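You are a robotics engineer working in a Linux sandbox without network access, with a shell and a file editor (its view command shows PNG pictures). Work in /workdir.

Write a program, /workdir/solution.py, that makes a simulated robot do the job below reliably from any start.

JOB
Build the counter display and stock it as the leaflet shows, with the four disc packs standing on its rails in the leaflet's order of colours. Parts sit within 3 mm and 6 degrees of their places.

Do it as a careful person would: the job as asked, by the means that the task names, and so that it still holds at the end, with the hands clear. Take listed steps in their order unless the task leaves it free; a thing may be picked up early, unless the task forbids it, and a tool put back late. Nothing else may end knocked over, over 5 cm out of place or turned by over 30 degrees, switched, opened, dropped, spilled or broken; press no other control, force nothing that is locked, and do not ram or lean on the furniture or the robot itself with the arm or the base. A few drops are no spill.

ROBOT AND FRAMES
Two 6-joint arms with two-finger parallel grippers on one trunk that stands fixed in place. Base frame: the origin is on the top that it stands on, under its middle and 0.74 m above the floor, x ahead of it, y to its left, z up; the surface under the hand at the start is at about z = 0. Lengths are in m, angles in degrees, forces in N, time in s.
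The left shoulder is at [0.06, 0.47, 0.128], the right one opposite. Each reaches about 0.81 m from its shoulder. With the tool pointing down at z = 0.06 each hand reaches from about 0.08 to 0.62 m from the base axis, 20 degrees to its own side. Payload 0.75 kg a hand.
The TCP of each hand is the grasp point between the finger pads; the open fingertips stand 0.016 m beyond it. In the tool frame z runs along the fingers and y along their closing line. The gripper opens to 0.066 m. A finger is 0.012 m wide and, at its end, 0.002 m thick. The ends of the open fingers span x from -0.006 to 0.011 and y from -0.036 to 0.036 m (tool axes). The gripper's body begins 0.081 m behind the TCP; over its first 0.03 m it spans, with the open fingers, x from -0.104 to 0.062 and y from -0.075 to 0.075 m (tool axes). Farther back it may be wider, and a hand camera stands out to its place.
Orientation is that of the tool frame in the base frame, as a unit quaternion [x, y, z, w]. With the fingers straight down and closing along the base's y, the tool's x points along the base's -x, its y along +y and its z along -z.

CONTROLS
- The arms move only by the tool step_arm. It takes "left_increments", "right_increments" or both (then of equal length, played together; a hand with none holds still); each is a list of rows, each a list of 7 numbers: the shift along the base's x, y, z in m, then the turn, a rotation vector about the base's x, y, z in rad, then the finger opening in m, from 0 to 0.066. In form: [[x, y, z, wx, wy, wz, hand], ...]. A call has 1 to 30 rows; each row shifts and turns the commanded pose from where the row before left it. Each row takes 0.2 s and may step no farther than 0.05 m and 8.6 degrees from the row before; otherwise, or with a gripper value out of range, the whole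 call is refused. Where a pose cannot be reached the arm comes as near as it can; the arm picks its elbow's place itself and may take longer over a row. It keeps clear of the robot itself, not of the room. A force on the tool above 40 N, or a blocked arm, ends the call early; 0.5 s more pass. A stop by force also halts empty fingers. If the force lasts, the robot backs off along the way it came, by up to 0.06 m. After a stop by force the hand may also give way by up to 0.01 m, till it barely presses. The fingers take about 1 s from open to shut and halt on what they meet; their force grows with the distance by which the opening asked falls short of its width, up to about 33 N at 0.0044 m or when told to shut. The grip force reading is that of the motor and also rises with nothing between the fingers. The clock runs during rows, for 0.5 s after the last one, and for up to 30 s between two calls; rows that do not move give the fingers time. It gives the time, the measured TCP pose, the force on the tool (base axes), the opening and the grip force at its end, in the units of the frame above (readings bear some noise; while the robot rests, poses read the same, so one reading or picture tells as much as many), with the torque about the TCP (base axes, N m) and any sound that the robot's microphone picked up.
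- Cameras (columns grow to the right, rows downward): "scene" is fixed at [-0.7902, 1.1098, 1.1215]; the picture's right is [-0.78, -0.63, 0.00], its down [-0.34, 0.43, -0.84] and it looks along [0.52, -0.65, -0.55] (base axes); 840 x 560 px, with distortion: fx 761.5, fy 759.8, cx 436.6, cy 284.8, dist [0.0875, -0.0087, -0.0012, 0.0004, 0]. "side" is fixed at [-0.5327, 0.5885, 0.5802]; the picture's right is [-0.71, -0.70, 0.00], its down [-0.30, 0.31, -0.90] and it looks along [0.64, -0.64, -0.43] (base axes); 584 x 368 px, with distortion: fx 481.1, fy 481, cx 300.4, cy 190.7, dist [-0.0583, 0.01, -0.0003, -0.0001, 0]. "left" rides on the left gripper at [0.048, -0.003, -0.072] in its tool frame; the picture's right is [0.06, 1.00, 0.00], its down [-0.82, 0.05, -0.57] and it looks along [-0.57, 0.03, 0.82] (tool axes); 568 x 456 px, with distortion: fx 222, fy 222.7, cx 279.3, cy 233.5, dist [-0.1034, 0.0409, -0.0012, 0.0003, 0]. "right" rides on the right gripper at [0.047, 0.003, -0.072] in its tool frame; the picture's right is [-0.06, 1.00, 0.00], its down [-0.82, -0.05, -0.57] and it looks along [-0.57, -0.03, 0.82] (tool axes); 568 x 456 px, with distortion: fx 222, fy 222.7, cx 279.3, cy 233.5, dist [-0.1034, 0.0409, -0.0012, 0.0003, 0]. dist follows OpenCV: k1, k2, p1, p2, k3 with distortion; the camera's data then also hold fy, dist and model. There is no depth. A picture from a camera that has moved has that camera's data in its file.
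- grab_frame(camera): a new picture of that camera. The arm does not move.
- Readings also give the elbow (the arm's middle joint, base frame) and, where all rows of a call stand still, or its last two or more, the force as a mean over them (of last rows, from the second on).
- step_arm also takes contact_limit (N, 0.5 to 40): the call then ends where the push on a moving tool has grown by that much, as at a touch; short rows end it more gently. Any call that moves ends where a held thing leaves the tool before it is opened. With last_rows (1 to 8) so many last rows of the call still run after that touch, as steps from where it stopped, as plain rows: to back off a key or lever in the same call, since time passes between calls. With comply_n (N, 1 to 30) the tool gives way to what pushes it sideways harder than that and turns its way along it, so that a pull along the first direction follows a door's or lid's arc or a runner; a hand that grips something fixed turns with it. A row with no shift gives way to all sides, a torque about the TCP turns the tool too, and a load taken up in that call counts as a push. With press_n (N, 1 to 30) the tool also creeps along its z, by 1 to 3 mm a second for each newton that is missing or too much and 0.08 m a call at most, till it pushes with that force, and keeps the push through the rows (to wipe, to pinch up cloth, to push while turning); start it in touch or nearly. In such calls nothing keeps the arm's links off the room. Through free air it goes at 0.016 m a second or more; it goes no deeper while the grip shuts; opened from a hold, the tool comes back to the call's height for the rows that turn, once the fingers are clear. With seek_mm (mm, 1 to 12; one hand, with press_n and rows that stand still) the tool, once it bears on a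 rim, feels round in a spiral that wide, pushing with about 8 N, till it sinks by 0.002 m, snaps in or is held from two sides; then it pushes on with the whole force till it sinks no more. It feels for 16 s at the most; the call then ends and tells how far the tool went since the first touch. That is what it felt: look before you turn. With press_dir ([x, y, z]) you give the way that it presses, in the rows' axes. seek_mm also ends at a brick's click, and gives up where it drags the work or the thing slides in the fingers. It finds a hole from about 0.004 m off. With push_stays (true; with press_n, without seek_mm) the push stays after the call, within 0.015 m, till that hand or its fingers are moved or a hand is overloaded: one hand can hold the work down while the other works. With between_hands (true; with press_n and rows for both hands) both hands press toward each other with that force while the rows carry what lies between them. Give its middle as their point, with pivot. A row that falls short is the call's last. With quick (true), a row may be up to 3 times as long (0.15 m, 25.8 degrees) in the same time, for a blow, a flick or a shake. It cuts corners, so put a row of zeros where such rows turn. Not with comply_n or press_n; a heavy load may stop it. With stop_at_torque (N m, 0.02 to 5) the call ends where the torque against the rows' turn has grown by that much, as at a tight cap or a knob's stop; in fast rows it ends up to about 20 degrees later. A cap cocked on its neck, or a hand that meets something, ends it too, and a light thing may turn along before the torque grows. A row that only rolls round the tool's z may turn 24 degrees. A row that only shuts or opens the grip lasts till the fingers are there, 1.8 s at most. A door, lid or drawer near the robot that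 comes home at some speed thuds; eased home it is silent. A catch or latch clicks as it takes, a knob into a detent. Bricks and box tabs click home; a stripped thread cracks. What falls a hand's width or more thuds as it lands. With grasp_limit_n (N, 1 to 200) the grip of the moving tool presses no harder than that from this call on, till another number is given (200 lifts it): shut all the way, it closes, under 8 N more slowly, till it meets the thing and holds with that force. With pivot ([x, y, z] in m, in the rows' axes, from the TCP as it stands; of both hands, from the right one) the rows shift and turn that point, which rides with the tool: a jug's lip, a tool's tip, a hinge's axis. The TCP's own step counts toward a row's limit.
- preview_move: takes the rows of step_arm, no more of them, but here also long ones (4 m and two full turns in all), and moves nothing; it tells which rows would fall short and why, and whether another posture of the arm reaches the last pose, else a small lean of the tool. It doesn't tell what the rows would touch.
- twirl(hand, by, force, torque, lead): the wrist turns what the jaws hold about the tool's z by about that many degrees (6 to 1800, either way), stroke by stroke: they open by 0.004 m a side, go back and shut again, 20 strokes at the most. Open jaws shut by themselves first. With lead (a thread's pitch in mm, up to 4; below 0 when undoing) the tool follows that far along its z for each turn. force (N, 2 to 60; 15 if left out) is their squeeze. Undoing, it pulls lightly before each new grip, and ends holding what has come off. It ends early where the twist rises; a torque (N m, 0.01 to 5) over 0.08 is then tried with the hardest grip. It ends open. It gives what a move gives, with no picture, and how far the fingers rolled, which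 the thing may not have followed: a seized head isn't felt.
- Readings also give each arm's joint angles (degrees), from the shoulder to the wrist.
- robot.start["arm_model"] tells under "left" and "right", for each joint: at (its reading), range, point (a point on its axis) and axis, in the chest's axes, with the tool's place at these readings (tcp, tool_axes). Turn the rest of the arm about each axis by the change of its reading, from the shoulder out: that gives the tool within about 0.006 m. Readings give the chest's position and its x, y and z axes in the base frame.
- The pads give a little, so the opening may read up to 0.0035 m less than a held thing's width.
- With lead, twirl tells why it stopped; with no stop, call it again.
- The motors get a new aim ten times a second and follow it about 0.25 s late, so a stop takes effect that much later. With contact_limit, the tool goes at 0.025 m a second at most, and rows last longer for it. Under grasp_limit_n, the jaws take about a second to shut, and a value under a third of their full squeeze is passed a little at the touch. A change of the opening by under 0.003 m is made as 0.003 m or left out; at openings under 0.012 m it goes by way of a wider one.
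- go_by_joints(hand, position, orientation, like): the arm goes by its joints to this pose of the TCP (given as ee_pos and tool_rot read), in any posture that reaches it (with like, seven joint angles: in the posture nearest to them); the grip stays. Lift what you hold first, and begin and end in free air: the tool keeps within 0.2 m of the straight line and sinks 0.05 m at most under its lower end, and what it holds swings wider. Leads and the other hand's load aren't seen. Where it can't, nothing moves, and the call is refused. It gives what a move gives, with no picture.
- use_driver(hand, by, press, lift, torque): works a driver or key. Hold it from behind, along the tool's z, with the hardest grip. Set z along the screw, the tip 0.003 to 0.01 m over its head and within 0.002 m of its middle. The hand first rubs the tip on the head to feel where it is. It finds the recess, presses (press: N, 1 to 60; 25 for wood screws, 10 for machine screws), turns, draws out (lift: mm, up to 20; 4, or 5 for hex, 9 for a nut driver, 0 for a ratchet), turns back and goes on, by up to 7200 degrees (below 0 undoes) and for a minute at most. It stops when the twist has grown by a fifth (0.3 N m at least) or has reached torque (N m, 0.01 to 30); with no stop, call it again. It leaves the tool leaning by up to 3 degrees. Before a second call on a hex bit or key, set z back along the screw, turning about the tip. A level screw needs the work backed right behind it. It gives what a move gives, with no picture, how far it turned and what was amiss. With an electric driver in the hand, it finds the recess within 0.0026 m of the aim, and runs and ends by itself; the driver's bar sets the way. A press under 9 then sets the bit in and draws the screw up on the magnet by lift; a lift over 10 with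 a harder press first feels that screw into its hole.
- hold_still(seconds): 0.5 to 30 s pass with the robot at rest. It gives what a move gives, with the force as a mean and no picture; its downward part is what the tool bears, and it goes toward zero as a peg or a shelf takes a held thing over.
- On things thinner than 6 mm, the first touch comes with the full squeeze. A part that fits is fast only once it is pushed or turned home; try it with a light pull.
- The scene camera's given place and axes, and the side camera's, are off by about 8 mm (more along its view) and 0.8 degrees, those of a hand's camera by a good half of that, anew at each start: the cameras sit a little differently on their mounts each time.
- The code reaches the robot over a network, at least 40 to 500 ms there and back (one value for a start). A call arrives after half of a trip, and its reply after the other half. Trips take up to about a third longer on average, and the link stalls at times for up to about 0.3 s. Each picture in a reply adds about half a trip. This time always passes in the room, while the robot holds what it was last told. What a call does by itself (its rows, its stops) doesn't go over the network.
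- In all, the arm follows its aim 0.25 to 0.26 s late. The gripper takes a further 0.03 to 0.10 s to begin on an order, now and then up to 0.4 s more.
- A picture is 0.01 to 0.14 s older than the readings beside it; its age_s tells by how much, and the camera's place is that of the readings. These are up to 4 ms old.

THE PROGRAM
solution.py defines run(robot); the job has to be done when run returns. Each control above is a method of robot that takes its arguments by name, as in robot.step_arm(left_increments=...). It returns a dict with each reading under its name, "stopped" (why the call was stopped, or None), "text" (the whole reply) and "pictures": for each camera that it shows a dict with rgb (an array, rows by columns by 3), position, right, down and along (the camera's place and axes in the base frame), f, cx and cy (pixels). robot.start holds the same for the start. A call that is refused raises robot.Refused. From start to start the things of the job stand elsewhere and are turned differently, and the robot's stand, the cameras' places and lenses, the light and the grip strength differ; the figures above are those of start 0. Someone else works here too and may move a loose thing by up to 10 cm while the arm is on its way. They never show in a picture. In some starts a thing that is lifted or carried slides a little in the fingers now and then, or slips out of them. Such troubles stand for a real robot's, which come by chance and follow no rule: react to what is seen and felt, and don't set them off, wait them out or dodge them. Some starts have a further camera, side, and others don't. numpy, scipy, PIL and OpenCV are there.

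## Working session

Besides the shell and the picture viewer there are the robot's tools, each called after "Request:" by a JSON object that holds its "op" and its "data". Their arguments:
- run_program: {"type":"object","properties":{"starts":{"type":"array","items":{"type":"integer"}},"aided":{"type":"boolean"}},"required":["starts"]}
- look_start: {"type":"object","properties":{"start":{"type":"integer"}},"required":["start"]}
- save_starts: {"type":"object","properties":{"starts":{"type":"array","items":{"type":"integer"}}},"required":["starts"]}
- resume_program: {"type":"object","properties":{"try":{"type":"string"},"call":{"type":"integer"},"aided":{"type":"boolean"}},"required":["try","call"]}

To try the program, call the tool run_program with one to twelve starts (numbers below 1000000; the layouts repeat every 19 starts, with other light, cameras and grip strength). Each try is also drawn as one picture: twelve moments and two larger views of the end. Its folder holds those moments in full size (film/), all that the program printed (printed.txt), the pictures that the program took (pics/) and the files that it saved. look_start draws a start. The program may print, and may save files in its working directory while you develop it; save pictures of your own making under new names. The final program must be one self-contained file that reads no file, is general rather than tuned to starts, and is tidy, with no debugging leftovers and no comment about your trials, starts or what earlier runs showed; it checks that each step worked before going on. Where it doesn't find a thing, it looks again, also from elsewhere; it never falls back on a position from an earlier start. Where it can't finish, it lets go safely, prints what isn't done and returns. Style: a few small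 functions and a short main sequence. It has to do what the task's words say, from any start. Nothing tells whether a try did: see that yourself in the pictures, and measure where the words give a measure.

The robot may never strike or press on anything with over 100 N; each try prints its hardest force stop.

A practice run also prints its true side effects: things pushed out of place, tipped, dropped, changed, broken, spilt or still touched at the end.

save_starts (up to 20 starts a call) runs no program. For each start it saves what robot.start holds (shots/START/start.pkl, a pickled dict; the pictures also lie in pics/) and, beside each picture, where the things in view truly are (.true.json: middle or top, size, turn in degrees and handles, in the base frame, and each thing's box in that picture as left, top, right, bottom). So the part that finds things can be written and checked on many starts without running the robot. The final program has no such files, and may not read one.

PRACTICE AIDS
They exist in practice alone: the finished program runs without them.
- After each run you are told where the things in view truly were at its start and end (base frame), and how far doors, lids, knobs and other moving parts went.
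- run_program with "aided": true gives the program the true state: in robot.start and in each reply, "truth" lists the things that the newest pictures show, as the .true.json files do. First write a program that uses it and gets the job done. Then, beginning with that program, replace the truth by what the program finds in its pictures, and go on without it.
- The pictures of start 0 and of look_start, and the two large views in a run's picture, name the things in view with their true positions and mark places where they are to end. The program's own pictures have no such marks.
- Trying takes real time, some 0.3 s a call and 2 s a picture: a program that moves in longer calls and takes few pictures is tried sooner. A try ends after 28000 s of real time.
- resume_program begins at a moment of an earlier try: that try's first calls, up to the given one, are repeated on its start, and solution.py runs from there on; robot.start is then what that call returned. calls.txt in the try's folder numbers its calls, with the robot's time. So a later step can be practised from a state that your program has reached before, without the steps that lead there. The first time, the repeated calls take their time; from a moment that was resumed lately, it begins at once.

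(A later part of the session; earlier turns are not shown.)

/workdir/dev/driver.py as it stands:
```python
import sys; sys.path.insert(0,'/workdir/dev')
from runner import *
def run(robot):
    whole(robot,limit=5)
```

```bash
cd /workdir && cat src/e_arm.py src/i_bench.py
```

```text
# ---------------------------------------------------------------- moving the arms

# By how many degrees each joint trails its aim, and the torque (N m) that bends it by one degree.
PLAY = np.array([0.35, 0.65, 0.4, 0.2, 0.2, 0.5])
STIFFNESS = np.array([43, 265, 227, 10.4, 45, 10.4]) * DEG
DOWN = turn("y", 180)
WIDE = 0.066


def grid(x, y, z, step):
    """Points on the surface of a box (mm)."""
    axes = [np.linspace(a, b, math.ceil((b - a) / step) + 1) for a, b in (x, y, z)]
    points = np.array(list(itertools.product(*axes)))
    return points[((points == points.min(0)) | (points == points.max(0))).any(1)] * MM


FINGER_POINTS = np.vstack([grid((x0, x1), (y0, y1), (z, z), 7 if z > -20 else 12) for z, x0, x1, y0, y1 in (
    (17, 0, 10, 0, 2), (10, -3, 11, 0.5, 5), (2, -6, 12, 1, 8), (-8, -10, 14, 2, 12), (-20, -16, 17, 3, 18),
    (-34, -22, 21, 5, 25), (-48, -30, 26, 6, 28), (-62, -30, 22, 7, 28))])
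PALM_POINTS = np.vstack([grid((-34, 16), (-76, 76), (-102, -74), 13), grid((28, 62), (-12, 12), (-96, -69), 12),
                         grid((-110, -45), (-26, 26), (-138, -88), 17), grid((-40, 28), (-30, 30), (-215, -120), 24)])
LIMB_POINTS = grid((-30, 30), (-30, 30), (0, 320), 60)


def hand_points(opening):
    """Points on the hand, in the tool frame."""
    finger = FINGER_POINTS + [0, opening / 2, 0]
    return np.vstack([finger, finger * [1, -1, 1], PALM_POINTS])


def hand_things(tool, opening):
    """The palm and the two fingers as things."""
    finger = tool @ shift(y=opening / 2 / MM)
    return [Thing("hand", PALM, tool), Thing("hand", FINGER, finger),
            Thing("hand", FINGER, finger @ shift(y=-opening / MM) @ np.diag([1, -1, 1, 1]))]


def distance(points, things, most=0.03):
    """The least distance from the points to these things, up to `most`."""
    for thing in things:
        local = carry(inv(thing.pose), points)
        near = local[np.maximum(thing.shape.low - local, local - thing.shape.high).max(1) < max(most, 0.002)]
        if len(near):
            most = min(most, thing.shape.distance(near).min())
    return most


class Arm:
    """An arm with its readings, its model and its load; `grip` is the tool's pose in the frame of the load."""

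    def __init__(self, robot, name, y, both):
        self.robot, self.name, self.shoulder, self.both = robot, name, shift(60, y, 128), both
        self.home = np.array([-math.copysign(15, y), -22, 105, 0, 97, 0])
        self.load = self.grip = self.chosen = self.tone = None
        self.read(robot.start)
        self.aim, self.asked = self.joints, WIDE
        self.trim, self.side, self.force = np.zeros(6), np.zeros(6), np.zeros(3)
        data = robot.start["pictures"][name]
        self.optics = (np.array([data["f"], data["fy"]]), np.array([data["cx"], data["cy"]]),
                       np.array(data["rgb"].shape[1::-1]), data["dist"])
        self.mount = inv(self.shoulder @ forward(self.joints)) @ camera_pose(data)
        self.model = Model(self.shoulder, self.mount)

    def read(self, reply):
        """Takes the joint angles from the pose that a reply gives; the load goes with the tool."""
        reading = pose(Rotation.from_quat(reply[self.name + "_tool_rot"]).as_matrix(), reply[self.name + "_ee_pos"])
        self.joints = backward(inv(self.shoulder) @ reading)
        self.opening, self.posture = reply[self.name + "_opening"], reply[self.name + "_joint angles"]
        if self.load:
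            self.load.pose = self.tool @ inv(self.grip)

    @property
    def tool(self):
        return self.model.tool(self.joints)

    def holds(self, width):
        """Whether the shut fingers stand as far apart as a thing of this width would keep them."""
        return max(0.4 * width, 0.95 * width - 0.004) < self.opening < 1.05 * width + 0.002

    def look(self):
        reply = self.robot.grab_frame(camera=self.name)
        return Picture(self, self.joints, self.opening, reply["pictures"][self.name]["rgb"])

    def limbs(self, joints):
        upper = self.model.stand @ turn("z", joints[0]) @ turn("y", joints[1])
        return [Thing("arm", UPPER_LIMB, upper), Thing("arm", LIMB, upper @ shift(z=UPPER_ARM) @ turn("y", joints[2]))]

    def body(self, joints, opening):
        return self.limbs(joints) + hand_things(self.model.tool(joints), opening)

    def cargo(self):
        """Points on the load, in the tool frame."""
        return carry(inv(self.grip), self.load.shape.points[::4]) if self.load else np.zeros((0, 3))

    def clearance(self, joints, opening, things, load=np.zeros((0, 3))):
        """How far the hand, the forearm and a load's points stay from the table, the arm itself and these things."""
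        upper, fore = self.limbs(joints)
        hand = carry(self.model.tool(joints), np.vstack([hand_points(opening), load]))
        points = np.vstack([hand, carry(fore.pose, LIMB_POINTS)])
        return distance(points, things, min(points[:, 2].min() + 0.006, distance(hand, [upper], 0.07) - 0.04))

    def rows(self, aims, speed):
        """Rows, each short enough, that run the joints' aims through these values."""
        rows, last = [], forward(self.aim)
        for aim in aims:
            count = np.abs((aim - self.aim) / [3.5, 3, 4, 7, 7, 7]).max()
            for joints in np.linspace(self.aim, aim, 5):
                rate = offset(inv(forward(joints)) @ forward(joints + (aim - self.aim) / 100)) * 100
                count = max(count, norm(rate[:3]) / 0.04, norm(rate[3:]) / (7.5 * DEG))
            for joints in np.linspace(self.aim, aim, int(count / speed) + 2)[1:]:
                T = forward(joints)
                rows.append([*(T[:3, 3] - last[:3, 3]), *offset(T @ inv(last))[3:], self.asked])
                last = T
            self.aim = aim
        return rows

    def drive(self, aims, speed=1.0, rest=2):
        """Moves the joints' aims and rests; checks that the arm was not stopped and still holds its load."""
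        rows = self.rows(aims, speed) + [[0] * 6 + [self.asked]] * rest
        for i in range(0, len(rows), 30):
            reply = self.robot.step_arm(**{self.name + "_increments": np.array(rows[i:i + 30]).tolist()})
            for arm in self.both:
                arm.read(reply)
            if reply["stopped"] or "out of reach" in reply["text"]:
                self.aim, self.side, self.force = self.joints + sag(self.joints), np.zeros(6), np.zeros(3)
                self.anchor()
                raise Trouble(f"the {self.name} arm was stopped: {reply['stopped'] or 'out of reach'}")
        if self.load and not self.holds(self.chosen.width):
            raise Trouble(f"the {self.load.name} slipped out of the fingers")

    def follow(self, path, speed=1.0, rest=2, force=np.zeros(3)):
        """Leads the joints along a path, allowing for their sag and play, and builds up a force on the way."""
        aims, last = [], self.joints
        for joints, push in zip(path, np.linspace(self.force, force, len(path) + 1)[1:]):
            levers = np.array([self.model.tool(joints + 0.01 * e) - self.model.tool(joints) for e in np.eye(6)])
            torques = levers[:, :3, 3] @ push / (0.01 * DEG)
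            self.side = np.clip(self.side + (joints - last) / 0.15, -1, 1)
            aims.append(joints + sag(joints) + self.trim + PLAY * self.side + torques / STIFFNESS)
            last = joints
        self.force = force
        self.drive(aims, speed, rest)

    def anchor(self):
        """Sets the robot's commanded pose to the joints' aims, from which all rows are counted."""
        T = self.shoulder @ forward(self.aim)
        with contextlib.suppress(self.robot.Refused):
            self.read(self.robot.go_by_joints(hand=self.name, position=T[:3, 3].tolist(), like=self.posture,
                                              orientation=Rotation.from_matrix(T[:3, :3]).as_quat().tolist()))

    def grasp(self, opening):
        self.asked = opening
        self.drive([], rest=4)

    def slide(self, *goals, speed=1.0, force=np.zeros(3)):
        """Moves the tool along straight lines."""
        self.follow([q for a, b in zip((self.tool, *goals), goals) for q in self.line(a, b)], speed, 2, force)

    def settle(self, tool, within=0.0012):
        """Brings the tool to a pose in free air, trimming the joints' aims by what they miss."""
        self.slide(tool)
        for _ in range(5):
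            error = offset(inv(tool) @ self.tool)
            if norm(error * [1, 1, 1, 0.08, 0.08, 0.08]) < within:
                return
            self.trim = np.clip(self.trim + 0.5 * (self.model.joints(tool) - self.joints), -1.5, 1.5)
            self.slide(tool)

    def line(self, start, goal):
        """Joint angles along the straight line between two poses of the tool."""
        step = np.r_[goal[:3, 3] - start[:3, 3], offset(goal @ inv(start))[3:]]
        count = int(max(norm(step[:3]) / 0.004, norm(step[3:]) / (2.5 * DEG))) + 1
        return [self.model.joints(pose(place=start[:3, 3]) @ nudge(step * s) @ pose(start[:3, :3]))
                for s in np.arange(1, count + 1) / count]

    def arches(self, start, goal):
        """Paths in joint space: plain arches from low to high, then ever more crooked ones."""
        def raised(joints, height, tuck):
            T = self.model.tool(joints)
            T[:2, 3] -= tuck * unit(T[:2, 3] - self.shoulder[:2, 3])
            T[2, 3] = max(T[2, 3], height)
            return self.model.joints(T)

        for crook, tuck, height in itertools.product(range(16), (0, 0.06, 0.14), (0.15, 0.2, 0.25, 0.3)):
            vias = [raised(start, height, 0), raised(start, height, tuck),
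                    raised(goal, height, tuck), raised(goal, height, 0)]
            vias += np.repeat(RANDOM.normal(size=(2, 6)), 2, 0) * crook * [1, 1, 1, 2, 2, 2]
            path = [start, *np.clip(vias, *(JOINT_LIMITS + [3, -3]).T), goal]
            yield [b for a, b in zip(path, path[1:]) if np.abs(b - a).max() > 0.01] or [goal]

    def route(self, start, goal, gap):
        """The first path along which the gap to other things stays wide, or else the one where it stays widest."""
        best, best_path, ends = -0.6, None, (gap(start), gap(goal))
        for path in self.arches(start, goal):
            steps = np.vstack([np.linspace(a, b, int(np.abs((b - a) / [2, 2, 3, 6, 6, 8]).max()) + 2)[1:]
                               for a, b in zip([start] + path, path)])
            places = np.array([self.model.tool(joints)[:3, 3] for joints in (start, *steps)])
            wanted = np.minimum(*[end + 0.15 * norm(places[1:] - places[i], axis=1)
                                  for i, end in zip((0, -1), ends)]).clip(None, 0.025)
            spare = 0
            for i in RANDOM.permutation(len(steps)):
                spare = min(spare, (gap(steps[i]) - wanted[i]) / (abs(wanted[i]) + 0.005))
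                if spare < best:
                    break
            if spare > best:
                best, best_path = spare, path
            if best > -0.12:
                break
        if not best_path:
            raise Trouble(f"no clear way for the {self.name} arm")
        return best_path


# ---------------------------------------------------------------- the bench and what is on it

# The space in which a thing that is not yet found may stand, and where the cameras look: first, and to either side.
UNKNOWN = Thing("unknown", Shape(None, slab("xyz", 0, 145, -100, 720, -700, 700),
                                 slab("xyz", 0, 270, 450, 720, -700, 700), step=500), np.eye(4))
MIDDLE = (0.29, 0.01, 0)
SPOTS = ((0.5, 0, 0.1), (0.46, 0.28, 0), (0.3, 0.38, 0), (0.15, 0.25, 0), (0.14, 0, 0))


class Bench:
    """The arms, the things around them, the groups of these that are still to be found, and the job's steps."""

    def __init__(self, robot):
        self.arms = []
        self.arms += [Arm(robot, "left", 470, self.arms), Arm(robot, "right", -470, self.arms)]
        self.tent = Thing("leaflet's back", TENT, shift(z=-500))
        self.fixed = [Thing("mast", MAST, np.eye(4)), Thing("wall", WALL, np.eye(4)), self.tent,
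                      Thing("stand", STAND, shift(60, 470)), Thing("stand", STAND, shift(60, -470))]
        self.things = [Thing("base", BASE, shift(z=22))]
        self.lost, self.steps = [[self.base]], []

    @property
    def base(self):
        return self.things[0]

    @property
    def free(self):
        return [arm for arm in self.arms if not arm.load]

    def look(self):
        return [arm.look() for arm in self.arms]

    def other(self, arm):
        return self.arms[arm is self.arms[0]]

    def named(self, name):
        return [thing for thing in self.things if thing.name == name]

    def group(self, carrier):
        return [carrier] + [thing for thing in self.things if thing.carrier is carrier]

    def hands(self):
        return [thing for arm in self.arms for thing in arm.body(arm.joints, arm.opening)]

    def without(self, *left_out):
        """All things whose place is known, but for these."""
        return [thing for thing in self.things + self.fixed if thing not in sum(self.lost, list(left_out))]

    def unknown(self):
        """The space to keep out of while something may be anywhere."""
        return [UNKNOWN] if self.lost else []

    def around(self, arm, *left_out):
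        """All that one arm has to keep clear of, and that may hide something from its camera."""
        other = self.other(arm)
        return self.without(arm.load, *left_out) + other.body(other.joints, other.opening)

    def travel(self, arm, joints):
        """Takes an arm and its load to these joint angles, clear of everything."""
        things, load, arm.trim = self.around(arm) + self.unknown(), arm.cargo(), np.zeros(6)
        arm.follow(arm.route(arm.joints, joints, lambda q: arm.clearance(q, max(arm.opening, arm.asked), things, load)),
                   0.6 if arm.load else 1.0, rest=3)

    def park(self, arm):
        if np.abs(arm.joints - arm.home).max() > 5:
            self.travel(arm, arm.home)

    def rest(self):
        """Parks both arms; one that the other has boxed in goes second."""
        for arm in self.arms:
            with contextlib.suppress(Trouble):
                self.park(arm)
        for arm in self.arms:
            self.park(arm)

    def views(self, arm, target, distances, count, avoid=()):
        """Joint angles, drawn at random, at which the hand is in the clear and its camera faces the target."""
        found, things = [], self.around(arm) + self.unknown() + list(avoid)
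        for _ in range(40 * count):
            yaw, pitch, roll, far = RANDOM.uniform((-180, -30, -20, distances[0]), (180, 45, 20, distances[1]))
            tool = turn("z", yaw) @ turn("y", -pitch) @ turn("x", roll) @ DOWN
            tool[:3, 3] = target - tool[:3, :3] @ (arm.mount[:3, 3] + far * np.array([-0.35, 0, 0.94]))
            joints = arm.model.joints(tool)
            if len(found) < count and margin(joints) > 10 and arm.clearance(joints, WIDE, things) > 0.025:
                found.append(joints)
        return found

    def tour(self, arm, targets, distances, each):
        """Pictures of each target from postures that differ as much as may be."""
        self.park(self.other(arm))
        stops, pictures, arm.asked = [], [], WIDE
        for target in targets:
            choice, chosen = np.array(self.views(arm, np.array(target), distances, 12 * each)), [0]
            while len(chosen) < min(each, len(choice)):
                chosen.append(norm((choice[:, None] - choice[chosen]) * [1, 1, 1, 1, 1, 0.5], axis=2).min(1).argmax())
            stops += [choice[i] for i in chosen if i < len(choice)]
        while stops:
            joints = stops.pop(np.argmin([np.abs((q - arm.joints) / [1, 1, 1, 2, 2, 2]).max() for q in stops]))
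            try:
                self.travel(arm, joints)
                pictures.append(arm.look())
            except Trouble as trouble:
                print(f"A view was left out: {trouble}.")
        return pictures

    def survey(self, spots):
        """Pictures of these spots on the left, and of their mirror images on the right."""
        return [picture for arm in self.free for picture in self.tour(
            arm, np.array(spots) * [1, np.sign(arm.shoulder[1, 3]), 1], (0.27, 0.36), 2)]

    def circle(self, target, each):
        """Pictures of one spot from all around, by each free hand."""
        return [picture for arm in self.free for picture in self.tour(arm, [(*target[:2], 0.02)], (0.22, 0.34), each)]

    def watch(self, arm, things, choice, avoid=()):
        """Brings a hand's camera to the one of so many views that tells most about these things."""
        others, prior = self.around(arm, *things), inv(doubt(things[0].pose, LOOSE))

        def worth(joints):
            pixels, _, rates = edge_terms(View(arm, joints, WIDE), things, others, 2000)
            rates = rates[np.unique(pixels // 4, axis=0, return_index=True)[1]]
            return np.linalg.slogdet(rates.T @ rates / 4 + prior)[1]

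        arm.asked, middle = WIDE, np.mean([thing.middle for thing in things], 0)
        views = self.views(arm, middle, (0.15, 0.28), choice, avoid)
        views += self.views(arm, middle, (0.28, 0.34), choice - len(views), avoid)
        for joints in sorted(views, key=worth)[::-1][:3]:
            with contextlib.suppress(Trouble):
                return self.travel(arm, joints)


def get_bearings(bench):
    """Finds the base, and from it the arms' errors; returns the pictures."""
    for arm in bench.arms:
        bench.park(arm)
        arm.anchor()
    base, target = bench.base, MIDDLE
    for _ in range(4):
        pictures = bench.circle(target, 7)
        for arm in bench.arms:
            arm.tone = table_tone([picture for picture in pictures if picture.arm is arm])
        base.pose = propose(vote(pictures), [base], [shift(z=22)], FLAT)[0][0]
        if calibrate(bench.arms, base, pictures):
            return pictures
        target = base.middle
    raise Trouble("the base was not found")


def supplies():
    """The other things of the job in groups that stand together, each with its carrier first."""
    def carried(carrier, *parts):
        return [carrier] + [Thing(name, shape, place, carrier=carrier) for name, shape, place in parts]

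    leaning = shift(z=5) @ turn("x", -29.3)
    return [carried(Thing("plan", PLAN, leaning), ("leaflet", LEAFLET, leaning)),
            carried(Thing("rack", RACK, shift(z=20)),
                    ("side", SIDE, shift(-55, 0, 20)), ("side", SIDE, shift(0, 0, 20)), ("tag", TAG, shift(52, 0, 20))),
            carried(Thing("sign rest", SIGN_REST, np.eye(4)), ("sign", SIGN, shift(z=5))),
            carried(Thing("rail rest", RAIL_REST, np.eye(4)),
                    ("rail", RAIL, shift(0, -26, 19)), ("rail", RAIL, shift(0, 26, 19))),
            [Thing("pack rest", PACK_REST, np.eye(4))],
            *[[Thing("pack", DISC, shift(z=35), colour)] for colour in PACK_COLOURS]]


LYING = {SIDE: [turn("y", angle) for angle in (0, 90, -90)], RAIL: [np.eye(4)], DISC: [np.eye(4), turn("y", 90)],
         SIGN: [np.eye(4), turn("x", 90)], TAG: [turn("x", 90), *[turn("y", angle) for angle in (0, 90, 180)]]}


def ways_to_lie(thing):
    """The heights and leans at which a thing may have come to rest, and how loosely these are meant."""
    if thing.shape not in LYING:
        return [thing.pose], FLAT
    ways = []
    for way, lean, floor, _ in itertools.product(LYING[thing.shape], (0, 10, 25), (0, 0, 0.02), range(40)):
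        way = nudge(spread(0, 0, 0, lean, lean, 0) * RANDOM.normal(size=6)) @ way
        ways.append(pose(place=(0, 0, floor - carry(way, thing.shape.points)[:, 2].min())) @ way)
    return ways, LOOSE


def search(bench, pictures, reach=1.0):
    """Finds all that is lost, first within reach of where it was; looks again from elsewhere for what does not show."""
    for attempt in range(3):
        if attempt:
            pictures = bench.survey((MIDDLE, *SPOTS)) + (pictures if attempt > 1 else [])
        votes = None
        for group in list(bench.lost):
            if votes is None:
                votes = vote(pictures, bench.without(*bench.fixed))
                erase(votes, bench.without())
            near = norm(CENTRES[:, :2] - group[0].middle[:2], axis=1, keepdims=True) < reach + attempt
            if find(pictures, votes * near, group, *ways_to_lie(group[0]), bench.without(*bench.fixed)) > FAIR + 0.05:
                bench.lost.remove(group)
                erase(votes, group)
                if group[0].shape is PLAN:
                    bench.tent.pose, votes = group[0].pose @ turn("x", 29.3) @ shift(z=-5), None
        if not bench.lost:
            return pictures
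    raise Trouble("not found: " + ", ".join(group[0].name for group in bench.lost))


def take_stock(bench):
    """Finds all the things of the job; returns the leaflet's order of colours."""
    pictures = get_bearings(bench)
    bench.lost = supplies()
    bench.things += sum(bench.lost, [])
    pictures, panel = search(bench, pictures + bench.survey(SPOTS)), bench.named("plan")[0]
    for _ in range(3):
        with contextlib.suppress(Trouble):
            return read_order(pictures, panel, bench.without(*bench.group(panel)))
        pictures = [picture for arm in bench.arms for picture in bench.tour(arm, [panel.middle], (0.18, 0.3), 3)]
    raise Trouble("the leaflet's order of colours could not be read")
```

```bash
cd /workdir && cat dev/mont.py; ls runs/047_start167/pics | grep png | awk -F_ '$1>=410 && $1<=560' | tr '\n' ' '; cat runs/047_start167/pics/429_left.json; cat dev/rp.py; cat dev/rec.py
```

```text
import sys,cv2,glob,numpy as np,pickle
run=sys.argv[1]; out=sys.argv[2]; cols=int(sys.argv[3]); s=float(sys.argv[4])
ims=[]
ns=sys.argv[5:] or [f[-7:-4] for f in sorted(glob.glob(f'{run}/my/*.pkl'))]
for n in ns:
    p=pickle.load(open(f'{run}/my/{int(n):03d}.pkl','rb'))
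    im=p['rgb'][...,::-1].copy()
    if p['camera'] in('left','right'): im=cv2.rotate(im,cv2.ROTATE_180)
    else: im=cv2.resize(im,(568,456))
    im=cv2.resize(im,None,fx=s,fy=s,interpolation=cv2.INTER_CUBIC if s>1 else cv2.INTER_AREA)
    cv2.putText(im,n+p['camera'][0],(5,20),0,0.7,(0,255,255),2); ims.append(im)
while len(ims)%cols: ims.append(ims[0]*0)
cv2.imwrite(out,np.vstack([np.hstack(ims[i:i+cols]) for i in range(0,len(ims),cols)]))
417_left.png 420_right.png 423_right.png 436_right.png 441_left.png 442_right.png 452_left.png 453_right.png 461_left.png 464_right.png 468_left.png 478_left.png 481_left.png 482_right.png 498_left.png 499_right.png 503_left.png 504_right.png 523_left.png 524_right.png 527_left.png 528_right.png 554_left.png 555_right.png """Offline: rebuilds the pictures of a run."""
import json,glob,pickle
from runner import *
from PIL import Image
class R:
    def __init__(s,start): s.start=start
def bench_of(run): return Bench(R(pickle.load(open(f'/workdir/runs/{run}/start.pkl','rb'))))
def pics(run,bench,lo=0,hi=10**9):
    L=[json.loads(l) for l in open(f'/workdir/runs/{run}/log.jsonl')]
    fs=sorted((f for f in glob.glob(f'/workdir/runs/{run}/pics/*.png') if not f.split('/')[-1].startswith('000')),key=lambda f:int(f.split('/')[-1].split('_')[0]))
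    G=[d for d in L if d['call']=='grab_frame']; fs=fs[len(fs)-len(G):]; out=[]; last=None; k=0
    for d in L:
        if 'left_ee_pos' in d: last=d
        if d['call']=='grab_frame':
            f=fs[k]; k+=1
            if lo<=d['n']<=hi:
                arm=bench.arms[d['args']['camera']=='right']; arm.read(last)
                p=Picture(arm,arm.joints,arm.opening,np.array(Image.open(f).convert('RGB'))); p.n=d['n']; out.append(p)
    return out
def calibrated(run):
    bench=bench_of(run); P=pics(run,bench); first=P[:14]
    for arm in bench.arms: arm.tone=table_tone([p for p in first if p.arm is arm])
    bench.base.pose=propose(vote(first),[bench.base],[shift(z=22)],FLAT)[0][0]
    calibrate(bench.arms,bench.base,first)
    for p in P: p.place()
    return bench,P
import json,pickle,os,time
class Rec:
    """Logs calls and pictures."""
    def __init__(s,robot):
        s.r=robot; s.start=robot.start; s.Refused=robot.Refused; s.n=0; s.log=open('log.jsonl','w'); s.last=robot.start; s.note={}
        os.makedirs('my',exist_ok=True); pickle.dump(robot.start,open('start.pkl','wb'))
    def __getattr__(s,name):
        def f(**k):
            r=getattr(s.r,name)(**k); s.n+=1
            if 'left_ee_pos' in r: s.last=r
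            d={a:b for a,b in r.items() if a not in('pictures','arm_model')}; d.update(n=s.n,call=name,args=k,**s.note)
            s.log.write(json.dumps(d,default=lambda o:o.tolist())+'\n'); s.log.flush()
            if name=='step_arm':
                ex=[l for l in r['text'].split('\n') if l.split(':')[0] not in s.start and 'joints allow' not in l and 'mean force' not in l]
                if r['stopped'] or ex: print('  !',s.n,r['stopped'],ex)
            return r
        return fcat: runs/047_start167/pics/429_left.json: No such file or directory
```

```bash
cd /workdir && cat > dev/mont2.py <<'E'
"""mont2 RUN out cols scale lo hi : the program's own pictures between two call numbers."""
import sys,cv2,glob,numpy as np
run,out,cols,s,lo,hi=sys.argv[1],sys.argv[2],int(sys.argv[3]),float(sys.argv[4]),int(sys.argv[5]),int(sys.argv[6])
G=[int(l.split()[0]) for l in open(f'runs/{run}/calls.txt') if 'grab_frame' in l]
fs=sorted((f for f in glob.glob(f'runs/{run}/pics/*.png') if not f.split('/')[-1].startswith('000')),key=lambda f:int(f.split('/')[-1].split('_')[0]))
print(len(G),len(fs)); fs=fs[len(fs)-len(G):] if len(fs)>=len(G) else fs
ims=[]
for n,f in zip(G,fs):
    if lo<=n<=hi:
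        im=cv2.rotate(cv2.imread(f),cv2.ROTATE_180); im=cv2.resize(im,None,fx=s,fy=s,interpolation=cv2.INTER_CUBIC if s>1 else cv2.INTER_AREA)
        cv2.putText(im,f'{n} {f.split("/")[-1][:-4]}',(5,20),0,0.6,(0,255,255),2); ims.append(im)
while len(ims)%cols: ims.append(ims[0]*0)
cv2.imwrite(out,np.vstack([np.hstack(ims[i:i+cols]) for i in range(0,len(ims),cols)]))
E
python dev/mont2.py 047_start167 v/a.png 4 0.8 426 516; cat runs/047_start167/pics/498_left.json
```

```text
403 403
{"position": [0.4278, 0.0375, 0.2339], "right": [-0.9999, 0.0159, 0.0023], "down": [0.016, 0.9946, 0.1027], "along": [-0.0007, 0.1027, -0.9947], "f": 222.0, "cx": 279.3, "cy": 233.5, "fy": 222.7, "dist": [-0.1034, 0.0409, -0.0012, 0.0003, 0], "model": "radial", "age_s": 0.116}
```

View /workdir/v/a.png

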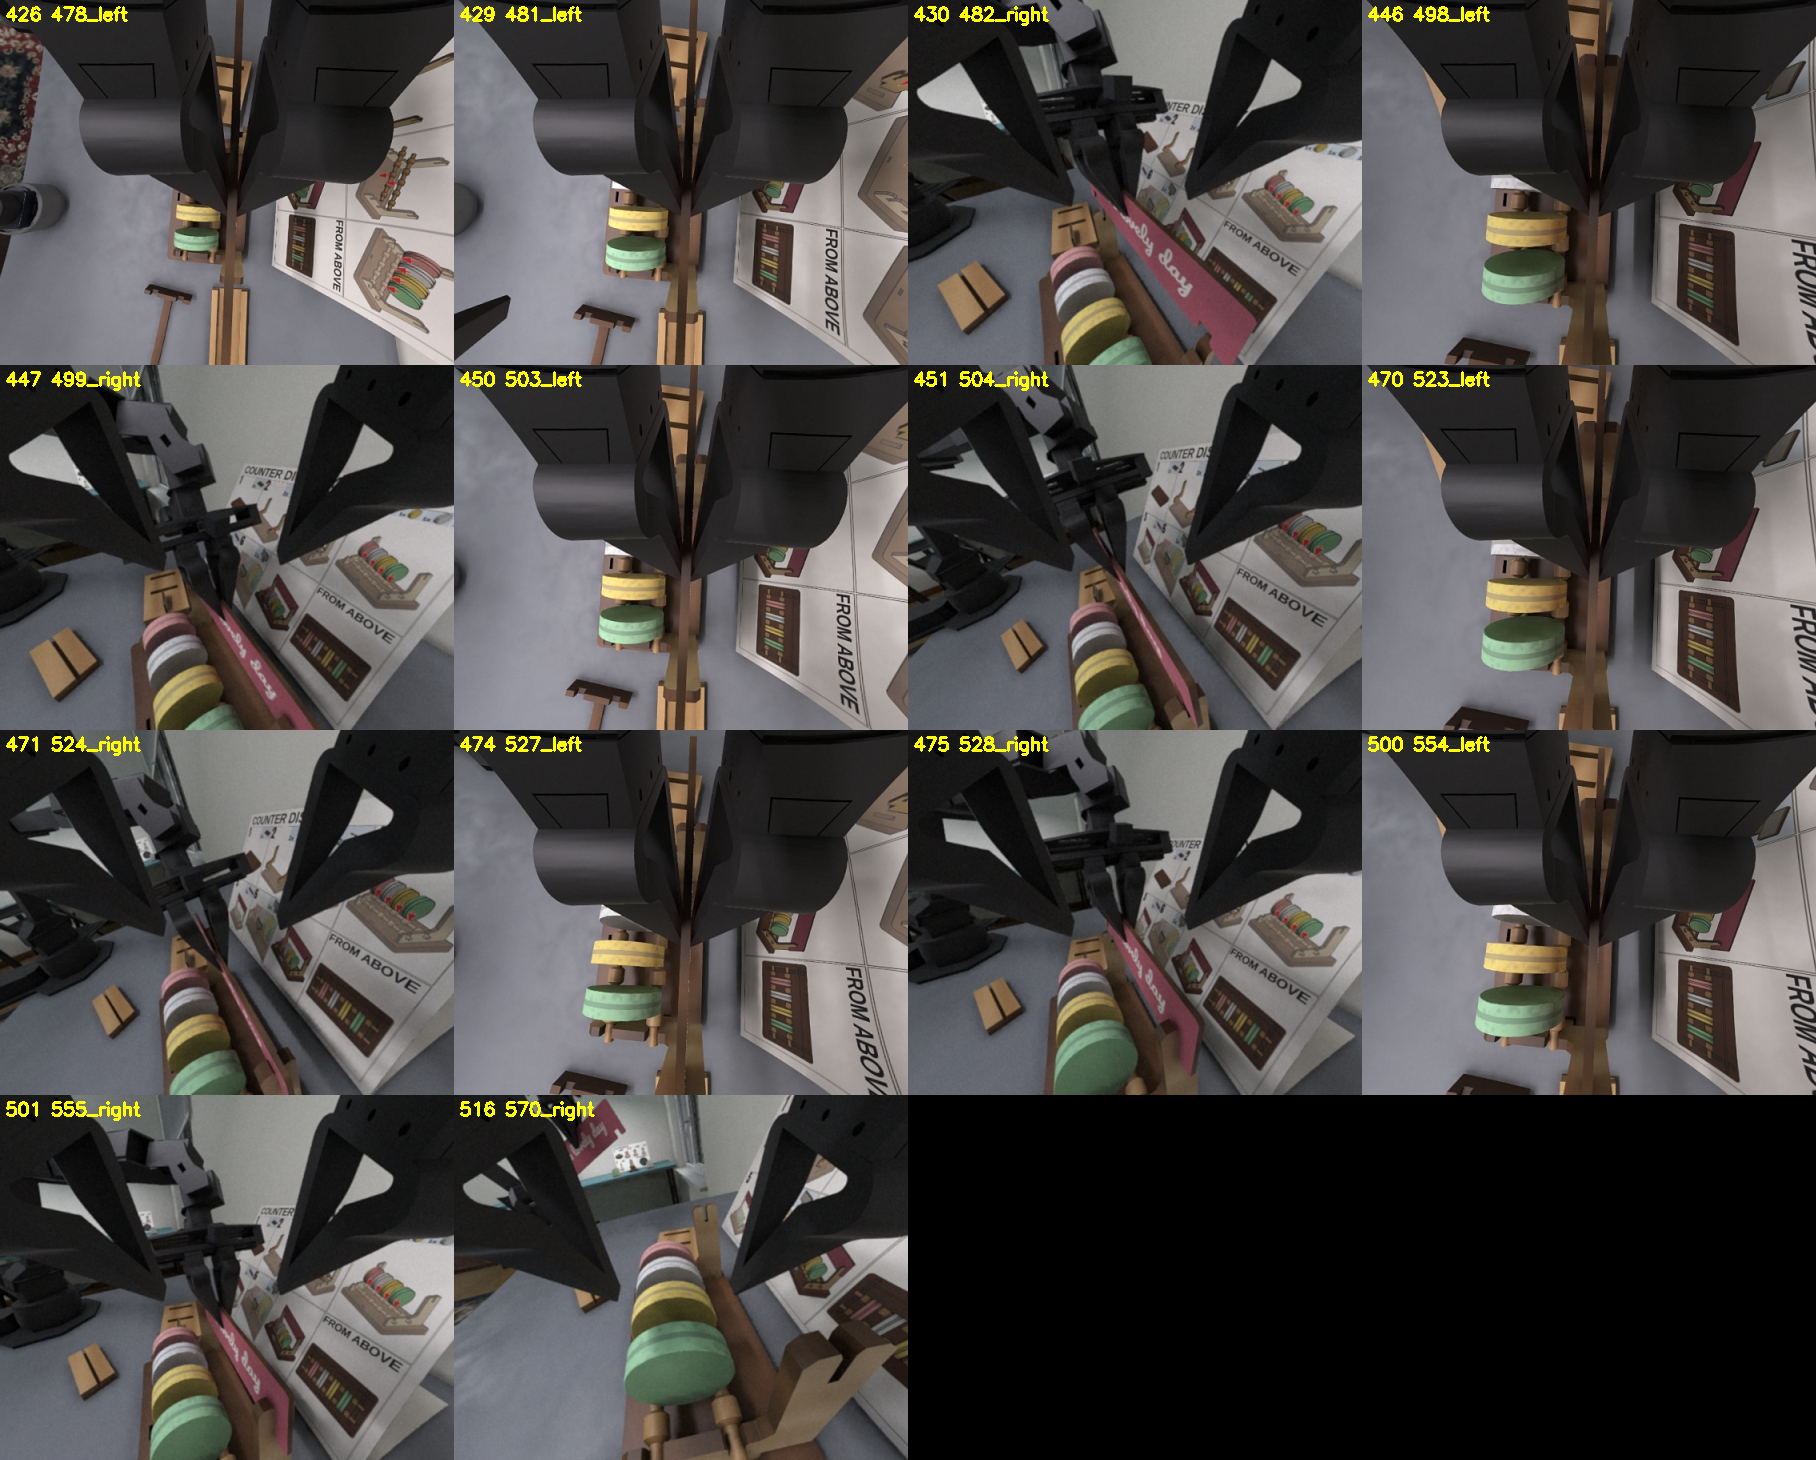

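```bash
cd /workdir; cp dev/driver.py solution.py; sed -i 's/limit=5/limit=1/' solution.py; cat solution.py; cat dev/t43.py; cat src/b_parts.py src/c_vision.py
```

```text
import sys; sys.path.insert(0,'/workdir/dev')
from runner import *
def run(robot):
    whole(robot,limit=1)
"""Attempts per fit, and inspection figures."""
import sys,glob,re,collections
lo,hi=map(int,sys.argv[1:3]); C=collections.defaultdict(collections.Counter); I=collections.defaultdict(list)
for f in sorted(glob.glob('/workdir/runs/*/debug.txt')):
    run=f.split('/')[-2]
    if not lo<=int(run[:3])<=hi: continue
    name=None; n=0; notes=[]
    def flush():
        if name and n:
            C[name][n]+=1
            if n>1: notes.append(f'{name}x{n}')
    prev=''
    for l in open(f):
        m=re.match(r'(side|rail|pack|sign|tag) ',l)
        if m: flush(); name=m[1]; n=0
        if (l.startswith('      down') or l.startswith('      feel')) and prev.startswith('      grip'): n+=1
        if l.startswith('   inspected'):
            w=l.split(); I[w[1]].append((float(w[2]),float(w[-1])))
            if float(w[-1])>2.4 or float(w[2])<0.55: notes.append(f'[{w[1]} m{w[2]} {w[-1]}mm]')
        if l.startswith('TROUBLE') or l.startswith('GAVE') or l.startswith('A view'): notes.append(l.strip())
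        prev=l
    flush(); print(run,*notes)
for k in C: print(k,dict(sorted(C[k].items())))

def slab(axes, low, high, x0, x1, y0, y1, *holes):
    return Prism(axes, low, high, box(x0, x1, y0, y1), *holes)


def mirrored(half):
    """A symmetrical outline from its right half."""
    return half + [(-x, y) for x, y in half[::-1]]


# Parts have x along the display's length, y toward its back and z up. The base and the rack have their origin on
# their top, and the sides and the tag have theirs where the tab begins. The tag's slab stands for its labels.
BASE = Shape("walnut", Prism(
    "xyz", -22, 0,
    arc(112, 62, 8, 0, 91, 22.5) + arc(-112, 62, 8, 90, 181, 22.5)
    + arc(-112, -67, 8, 180, 271, 22.5) + arc(112, -67, 8, 270, 361, 22.5),
    hole(-97, 0, 9.6, 60.6), hole(97, 0, 9.6, 60.6), hole(0, -61.7, 16.6, 4.6)), step=3)
SIDE = Shape("beech", Prism(
    "yzx", -4.5, 4.5,
    [(-55, 0), (-30, 0), (-30, -12), (-28, -15), (28, -15), (30, -12), (30, 0), (65, 0), (65, 108), (61, 112)]
    + notch(50, 4.6, 112, 92) + [(39, 112), (35, 108), (35, 39), (28, 32)]
    + notch(14, 10.6, 32, 15) + notch(-34, 10.6, 32, 15) + [(-49, 32), (-55, 26)]))
RAIL = Shape("beech", Prism("yzx", -110, 110, arc(0, 0, 5, step=20)),
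             *[Prism("yzx", 41.5 * i - 6.5, 41.5 * i + 6.5, arc(0, 0, 9, step=20)) for i in range(-2, 3)])
DISC = Shape(None, Prism("yzx", -10, 10, arc(0, 0, 35, step=7.5)))
SIGN = Shape("maroon", Prism("xzy", -2, 2, mirrored(
    [(97 - x, 14 - z) for x, z in notch(0, 9.8, 14, 0)] + [(112.5, 0), (115, 2.5), (115, 57.5), (112.5, 60)])))
TAG = Shape("beech", Prism("xzy", -2, 2, mirrored([(6.5, -15), (8, -12), (8, 0), (22, 0), (22, 24), (20, 26)])),
            slab("xzy", -2.3, 2.3, -20.3, 20.3, 1.7, 24.3), step=1)
RACK = Shape("beech", slab("xyz", -20, 0, -75, 75, -45, 45, hole(-55, 0, 10, 61), hole(0, 0, 10, 61),
                           hole(52, 0, 17, 5)), step=3)
SIGN_REST = Shape("beech", slab("xyz", 0, 16, -60, 60, -25, 25), step=3)
RAIL_REST = Shape("walnut", slab("xyz", 0, 5, -96, 96, -7, 7), *[
    Prism("yzx", x - 4, x + 4, mirrored([(45, 0), (45, 22), (32, 22), (32, 14), (20, 14), (20, 22)]))
    for x in (-100, 100)], step=3)
PACK_REST = Shape("beech", Prism("yzx", -105, 105, mirrored([(34, 0), (34, 13), (23, 13), (23, 4)])), step=4)

# The leaflet, its view from above, in which the packs show as stripes, and the tent that it is part of.
LEAFLET = Shape("white", slab("xzy", 0, 2, -210, 210, 0, 297), step=6)
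STRIPES = 151.5 + 15.6 * (np.arange(4) - 1.5)
PLAN = Shape("walnut", slab("xzy", -0.4, -0.3, 106.5, 196.5, 37.5, 92, *[hole(x, 62, 7.5, 26) for x in STRIPES]))
TENT = Shape("white", Prism("yzx", -210, 210, [(3, 0), (195, 0), (147, 259)]), step=50)

# What else the hands have to keep clear of: the room and the robot itself.
MAST = Shape(None, Prism("xyz", 0, 110, arc(0, 0, 53, step=30)),
             Prism("xzy", -30, 30, [(-30, 110), (30, 110), (-20, 480), (80, 560), (80, 750), (-110, 750)]), step=50)
STAND = Shape(None, Prism("xyz", 0, 18, arc(0, 0, 110, 22.5, 380, 45)), Prism("xyz", 18, 165, arc(0, 0, 72, step=30)),
              slab("xyz", 0, 50, -190, 0, -60, 60), step=50)
WALL = Shape(None, slab("xyz", 0, 800, 720, 800, -900, 900), step=500)
LIMB = Shape(None, slab("xyz", -20, 320, -30, 30, -30, 30), step=100)
UPPER_LIMB = Shape(None, slab("xyz", 0, 330, -75, 25, -45, 45), step=100)
PALM = Shape(None, slab("xyz", -102, -74, -34, 16, -76, 76), slab("xyz", -96, -69, 28, 62, -12, 12),
             slab("xyz", -138, -88, -110, -45, -26, 26), slab("xyz", -215, -102, -40, 28, -30, 30), step=14)
FINGER = Shape(None, *[Prism("yzx", x0, x1, outline) for x0, x1, outline in (
    (-2, 11, [(0, 17), (0.5, 5), (6.5, 5), (2, 17)]), (-9, 14, [(0.5, 5), (2, -12), (14, -12), (6.5, 5)]),
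    (-20, 20, [(2, -12), (5, -34), (25, -34), (14, -12)]),
    (-30, 26, [(5, -34), (7, -74), (28, -74), (28, -44), (25, -34)]))], step=8)


# ---------------------------------------------------------------- pictures

class Thing:
    """A shape at a pose; its carrier is the thing that it stands in and moves with."""

    def __init__(self, name, shape, place, colour=None, carrier=None):
        self.name, self.shape, self.pose = name, shape, place
        self.colour, self.carrier = colour or shape.colour, carrier

    @property
    def middle(self):
        return carry(self.pose, (self.shape.low + self.shape.high) / 2)


def copies(things, motion):
    """Stand-ins for these things as they would lie after a motion."""
    return [Thing(thing.name, thing.shape, motion @ thing.pose) for thing in things]


@functools.lru_cache
def finger_hulls(millimetres):
    """The planes that bound convex pieces of the two fingers at an opening, in the tool frame."""
    pieces = ([(11.5, -1, 17), (0.5, -1, 16), (11.5, 4, 17), (0.5, 4, 16), (23, 5, -40), (23, 24, -40),
               (-28, 6, -48), (-28, 24, -48)],
              [(x, y, z) for x, z in ((22, -39), (28, -46), (28, -56), (20, -64), (-28, -46), (-24, -64))
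               for y in (5.5, 36)],
              [(x, y, z) for x in (-22, 21) for y in (5.5, 36) for z in (-60, -81)])
    return [ConvexHull((np.array(piece) + [0, millimetres / 2, 0]) * [MM, side * MM, MM]).equations
            for piece in pieces for side in (-1, 1)]


class View:
    """What a hand's camera can see at given joint readings."""

    def __init__(self, arm, joints, opening):
        self.arm, self.joints, self.fingers = arm, joints, finger_hulls(round(opening / MM))
        self.focal, self.centre, self.size, self.lens = arm.optics
        self.place()

    def place(self):
        """Takes the camera's pose from the arm's present model."""
        self.tool = self.arm.model.tool(self.joints)
        self.camera = self.tool @ self.arm.model.mount

    def project(self, points):
        """The pixels at which points appear."""
        p = carry(inv(self.camera), points)
        x, y = np.moveaxis(p[..., :2] / np.maximum(p[..., 2:], 1e-3), -1, 0).clip(-3, 3)
        k1, k2, p1, p2, _ = self.lens
        r = x * x + y * y
        gain = 1 + k1 * r + k2 * r * r
        bent = np.stack([x * gain + 2 * p1 * x * y + p2 * (r + 2 * x * x),
                         y * gain + 2 * p2 * x * y + p1 * (r + 2 * y * y)], -1)
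        return bent * self.focal + self.centre

    def shows(self, points, things=()):
        """Whether points are in the picture, and hidden neither by the fingers nor by these things."""
        eye, pixels = self.camera[:3, 3], self.project(points)
        seen = ((pixels > 3) & (pixels < self.size - 4)).all(1) & ((points - eye) @ self.camera[:3, 2] > 0.01)
        for planes in self.fingers:
            rate = (points - eye) @ self.tool[:3, :3] @ planes[:, :3].T
            t = -(planes[:, :3] @ self.arm.model.mount[:3, 3] + planes[:, 3]) / (rate + 1e-15)
            seen &= np.where(rate < 0, t, 0).max(1).clip(0) > np.where(rate >= 0, t, 1).min(1).clip(None, 1)
        for thing in things:
            back = inv(thing.pose)
            if thing.shape is PALM and norm(thing.pose[:3, 3] - self.tool[:3, 3]) < 0.002:
                continue
            start, ends = carry(back, eye), carry(back, points[seen])
            if len(ends) and (np.minimum(start, ends.min(0)) < thing.shape.high).all() \
                    and (np.maximum(start, ends.max(0)) > thing.shape.low).all():
                seen[seen] = ~thing.shape.hides(ends, start)
        return seen

    def silhouette(self, thing):
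        """A mask of the pixels that a thing may cover."""
        points = carry(thing.pose, thing.shape.points)
        points, covered = points[carry(inv(self.camera), points)[:, 2] > 0.01], np.zeros(self.size[::-1], np.uint8)
        if len(points):
            cv2.fillConvexPoly(covered, cv2.convexHull(self.project(points).round().astype(np.int32)), 1)
        return cv2.dilate(covered, np.ones((5, 5))) > 0

    def outline(self, things, others=()):
        """The edge points of these things that the picture shows, and their edges' directions."""
        rows = []
        for thing in things:
            shape = thing.shape
            sight = unit(carry(inv(thing.pose), self.camera[:3, 3]) - shape.points)
            f1, f2 = (sight * shape.n1).sum(1), (sight * shape.n2).sum(1)
            keep = ((f1 * f2 < 0) | (np.minimum(f1, f2) > 0.12) & ~shape.curved)
            keep &= np.abs((sight * shape.along).sum(1)) < 0.95
            lifted = shape.points + 0.3 * MM * unit(shape.n1 + shape.n2)
            keep[keep] = self.shows(carry(thing.pose, lifted[keep]), [*things, *others])
            rows.append(np.c_[carry(thing.pose, shape.points[keep]), shape.along[keep] @ thing.pose[:3, :3].T])
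        return np.split(np.vstack(rows), 2, 1)


class Picture(View):
    """A view with the picture that was taken there."""

    def __init__(self, arm, joints, opening, rgb):
        super().__init__(arm, joints, opening)
        self.rgb = rgb.astype(np.float32)

    def sample(self, pixels):
        return cv2.remap(self.rgb, pixels.astype(np.float32), None, cv2.INTER_CUBIC, borderMode=cv2.BORDER_REPLICATE)

    def edges(self, pixels, normals, reach, count=6):
        """Offsets and strengths of the likeliest edges along each normal."""
        steps = np.arange(-reach - 2, reach + 2.01, 0.5)
        line = pixels[:, None] + steps[:, None] * normals[:, None]
        aside = normals[:, None, ::-1] * [1, -1]
        profile = np.mean([self.sample(line + k * aside) for k in (-1.6, -0.8, 0, 0.8, 1.6)], 0)
        change = profile[:, 3:] - profile[:, :-3]
        grey = change.mean(2, keepdims=True)
        slope = norm(grey + 2 * (change - grey), axis=2)
        left, middle, right = slope[:, :-2], slope[:, 1:-1], slope[:, 2:]
        where = steps[2:-3] + 0.25 + 0.25 * (left - right) / np.minimum(left - 2 * middle + right, -1e-6)
        sharp = np.maximum(middle - cv2.blur(slope, (13, 1))[:, 1:-1] * 0.8, 0) * (middle >= np.maximum(left, right))
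        strength = sharp ** 2 / (sharp ** 2 + 30)
        best = np.argsort(-strength, 1)[:, :count]
        return np.take_along_axis(where, best, 1), np.take_along_axis(strength, best, 1)


def doubt(frame, sizes):
    """The covariance of a small motion about the base's origin, from uncertainties in some frame."""
    R, p = frame[:3, :3], frame[:3, 3]
    lever = np.block([[R, np.cross(p, R.T).T], [np.zeros((3, 3)), R]]) * sizes
    return lever @ lever.T


def edge_terms(picture, things, others, most):
    """Edge points in a picture: their pixels, their normals, and how a small motion moves them along these."""
    points, along = picture.outline(things, others)
    pick = RANDOM.permutation(len(points))[:most]
    points, along = points[pick], along[pick]
    pixels = picture.project(points)
    rates = np.stack([picture.project(points + 1e-5 * e) - pixels for e in np.eye(3)], 2) / 1e-5
    normals = unit(np.einsum("nij,nj->ni", rates, along))[:, ::-1] * [1, -1]
    pull = np.einsum("ni,nij->nj", normals, rates)
    return pixels, normals, np.c_[pull, np.cross(points, pull)]


def snap(rates, where, strength, steps, before, widths, share):
    """Draws trial steps toward the edges within ever narrower widths; returns them and how firmly each is held."""
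    for width in widths:
        miss = where - (steps @ rates.T)[..., None]
        near = strength * np.exp(-0.5 * (miss / width) ** 2)
        near *= share / (near.sum(2, keepdims=True) + 0.2) / width ** 2
        firmness = (rates.T * near.sum(2)[:, None]) @ rates + np.eye(6)
        pull = (near * miss).sum(2) @ rates - steps - before
        steps = steps + np.linalg.solve(firmness, pull[..., None])[..., 0]
    return steps, firmness


def align(pictures, things, covariance, others=(), tries=60):
    """The rigid motion that lays these things' edges on those in the pictures, their match, and its covariance."""
    values, vectors = np.linalg.eigh(covariance)
    root = vectors * np.sqrt(values.clip(1e-14))
    state, motion, match, sure = np.zeros(6), np.eye(4), 0.0, covariance
    for scatter, starts, most in ((1.0, tries, 300), (0.3, tries // 2, 450), (0.0, 1, 1500), (0.0, 1, 1500)):
        moved = copies(things, motion)
        terms = [(p, *edge_terms(p, moved, others, most // len(pictures))) for p in pictures]
        rates = np.vstack([np.zeros((0, 6))] + [term[3] for term in terms]) @ root
        if len(rates) < 12:
            return motion, 0.0, covariance
        reach = min(3 + 2.5 * scatter * np.percentile(norm(rates, axis=1), 90), 60)
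        where, strength = np.hstack([p.edges(pixels, normals, reach) for p, pixels, normals, _ in terms if len(pixels)])
        steps = scatter * RANDOM.normal(size=(starts, 6)) * np.linspace(0, 1.5, starts)[:, None] ** 0.5
        widths = np.geomspace(max(reach / 8, 1.0), 1.0 if scatter else 0.6, 8)
        steps, firmness = snap(rates, where, strength, steps, state, widths, min(1.0, 60 * len(pictures) / len(rates)))
        miss = where - (steps @ rates.T)[..., None]
        matches = (strength * np.exp(-0.5 * (miss / (1.2 if scatter else 0.8)) ** 2)).max(2).mean(1)
        best = np.argmax(matches - 0.003 * ((steps + state) ** 2).sum(1))
        state, match, sure = state + steps[best], matches[best], root @ inv(firmness[best]) @ root.T
        step, middle = root @ steps[best], moved[0].middle
        motion = (pose(place=middle + step[:3] + np.cross(step[3:], middle)) @ nudge(np.r_[0, 0, 0, step[3:]])
                  @ pose(place=-middle) @ motion)
    return motion, match, sure
```

Request:
{"op": "run_program", "data": {"starts": [167]}}

```text
start 167: the program ran to its end; ended at 1492 s after 544 calls; force stops 0; side effects: none; picture: runs/048_start167/film.png
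truly, at the start (base frame, m): display base middle [0.375, 0.032, 0.011], turned -92.0 degrees; display side middle [0.408, 0.315, 0.069], turned -101.0 degrees; display side middle [0.397, 0.261, 0.069], turned -101.0 degrees; price tag middle [0.382, 0.211, 0.025], turned -101.0 degrees; header sign middle [0.205, 0.207, 0.035], turned -65.0 degrees; beaded rail middle [0.257, -0.25, 0.019], turned -99.0 degrees; beaded rail middle [0.308, -0.258, 0.019], turned -99.0 degrees; disc pack middle [0.236, -0.034, 0.035], turned 140.0 degrees; disc pack middle [0.536, -0.43, 0.035], turned -70.0 degrees; disc pack middle [0.155, -0.125, 0.035], turned -28.0 degrees; disc pack middle [0.556, -0.159, 0.035], turned 170.0 degrees; rail rest middle [0.282, -0.254, 0.011], turned -99.0 degrees; sign rest middle [0.205, 0.207, 0.008], turned -65.0 degrees; pack rest middle [0.42, -0.245, 0.007], turned -90.0 degrees; parts rack middle [0.392, 0.262, 0.01], turned -101.0 degrees; leaflet middle [0.606, 0.114, 0.133], turned -93.0 degrees
truly, at the end (base frame, m): display base middle [0.373, 0.034, 0.011], turned -93.0 degrees; display side middle [0.385, 0.13, 0.071], turned -93.0 degrees; display side middle [0.377, -0.063, 0.071], turned -93.0 degrees; price tag middle [0.314, 0.037, 0.027], turned -93.0 degrees; header sign middle [0.426, 0.032, 0.13], turned 87.0 degrees; beaded rail middle [0.391, 0.033, 0.042], turned 87.0 degrees; beaded rail middle [0.342, 0.036, 0.042], turned -93.0 degrees; disc pack middle [0.369, 0.098, 0.073], turned 87.0 degrees; disc pack middle [0.367, 0.056, 0.073], turned 87.0 degrees; disc pack middle [0.365, 0.014, 0.073], turned 87.0 degrees; disc pack middle [0.363, -0.028, 0.073], turned 87.0 degrees; rail rest middle [0.282,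 -0.254, 0.011], turned -99.0 degrees; sign rest middle [0.206, 0.208, 0.008], turned -64.0 degrees; parts rack middle [0.39, 0.266, 0.01], turned -101.0 degrees; clamp bar middle [0.265, -0.67, 0.016], turned -90.0 degrees; punch carrier middle [0.16, -0.67, 0.017], turned -90.0 degrees
DONE 217
```

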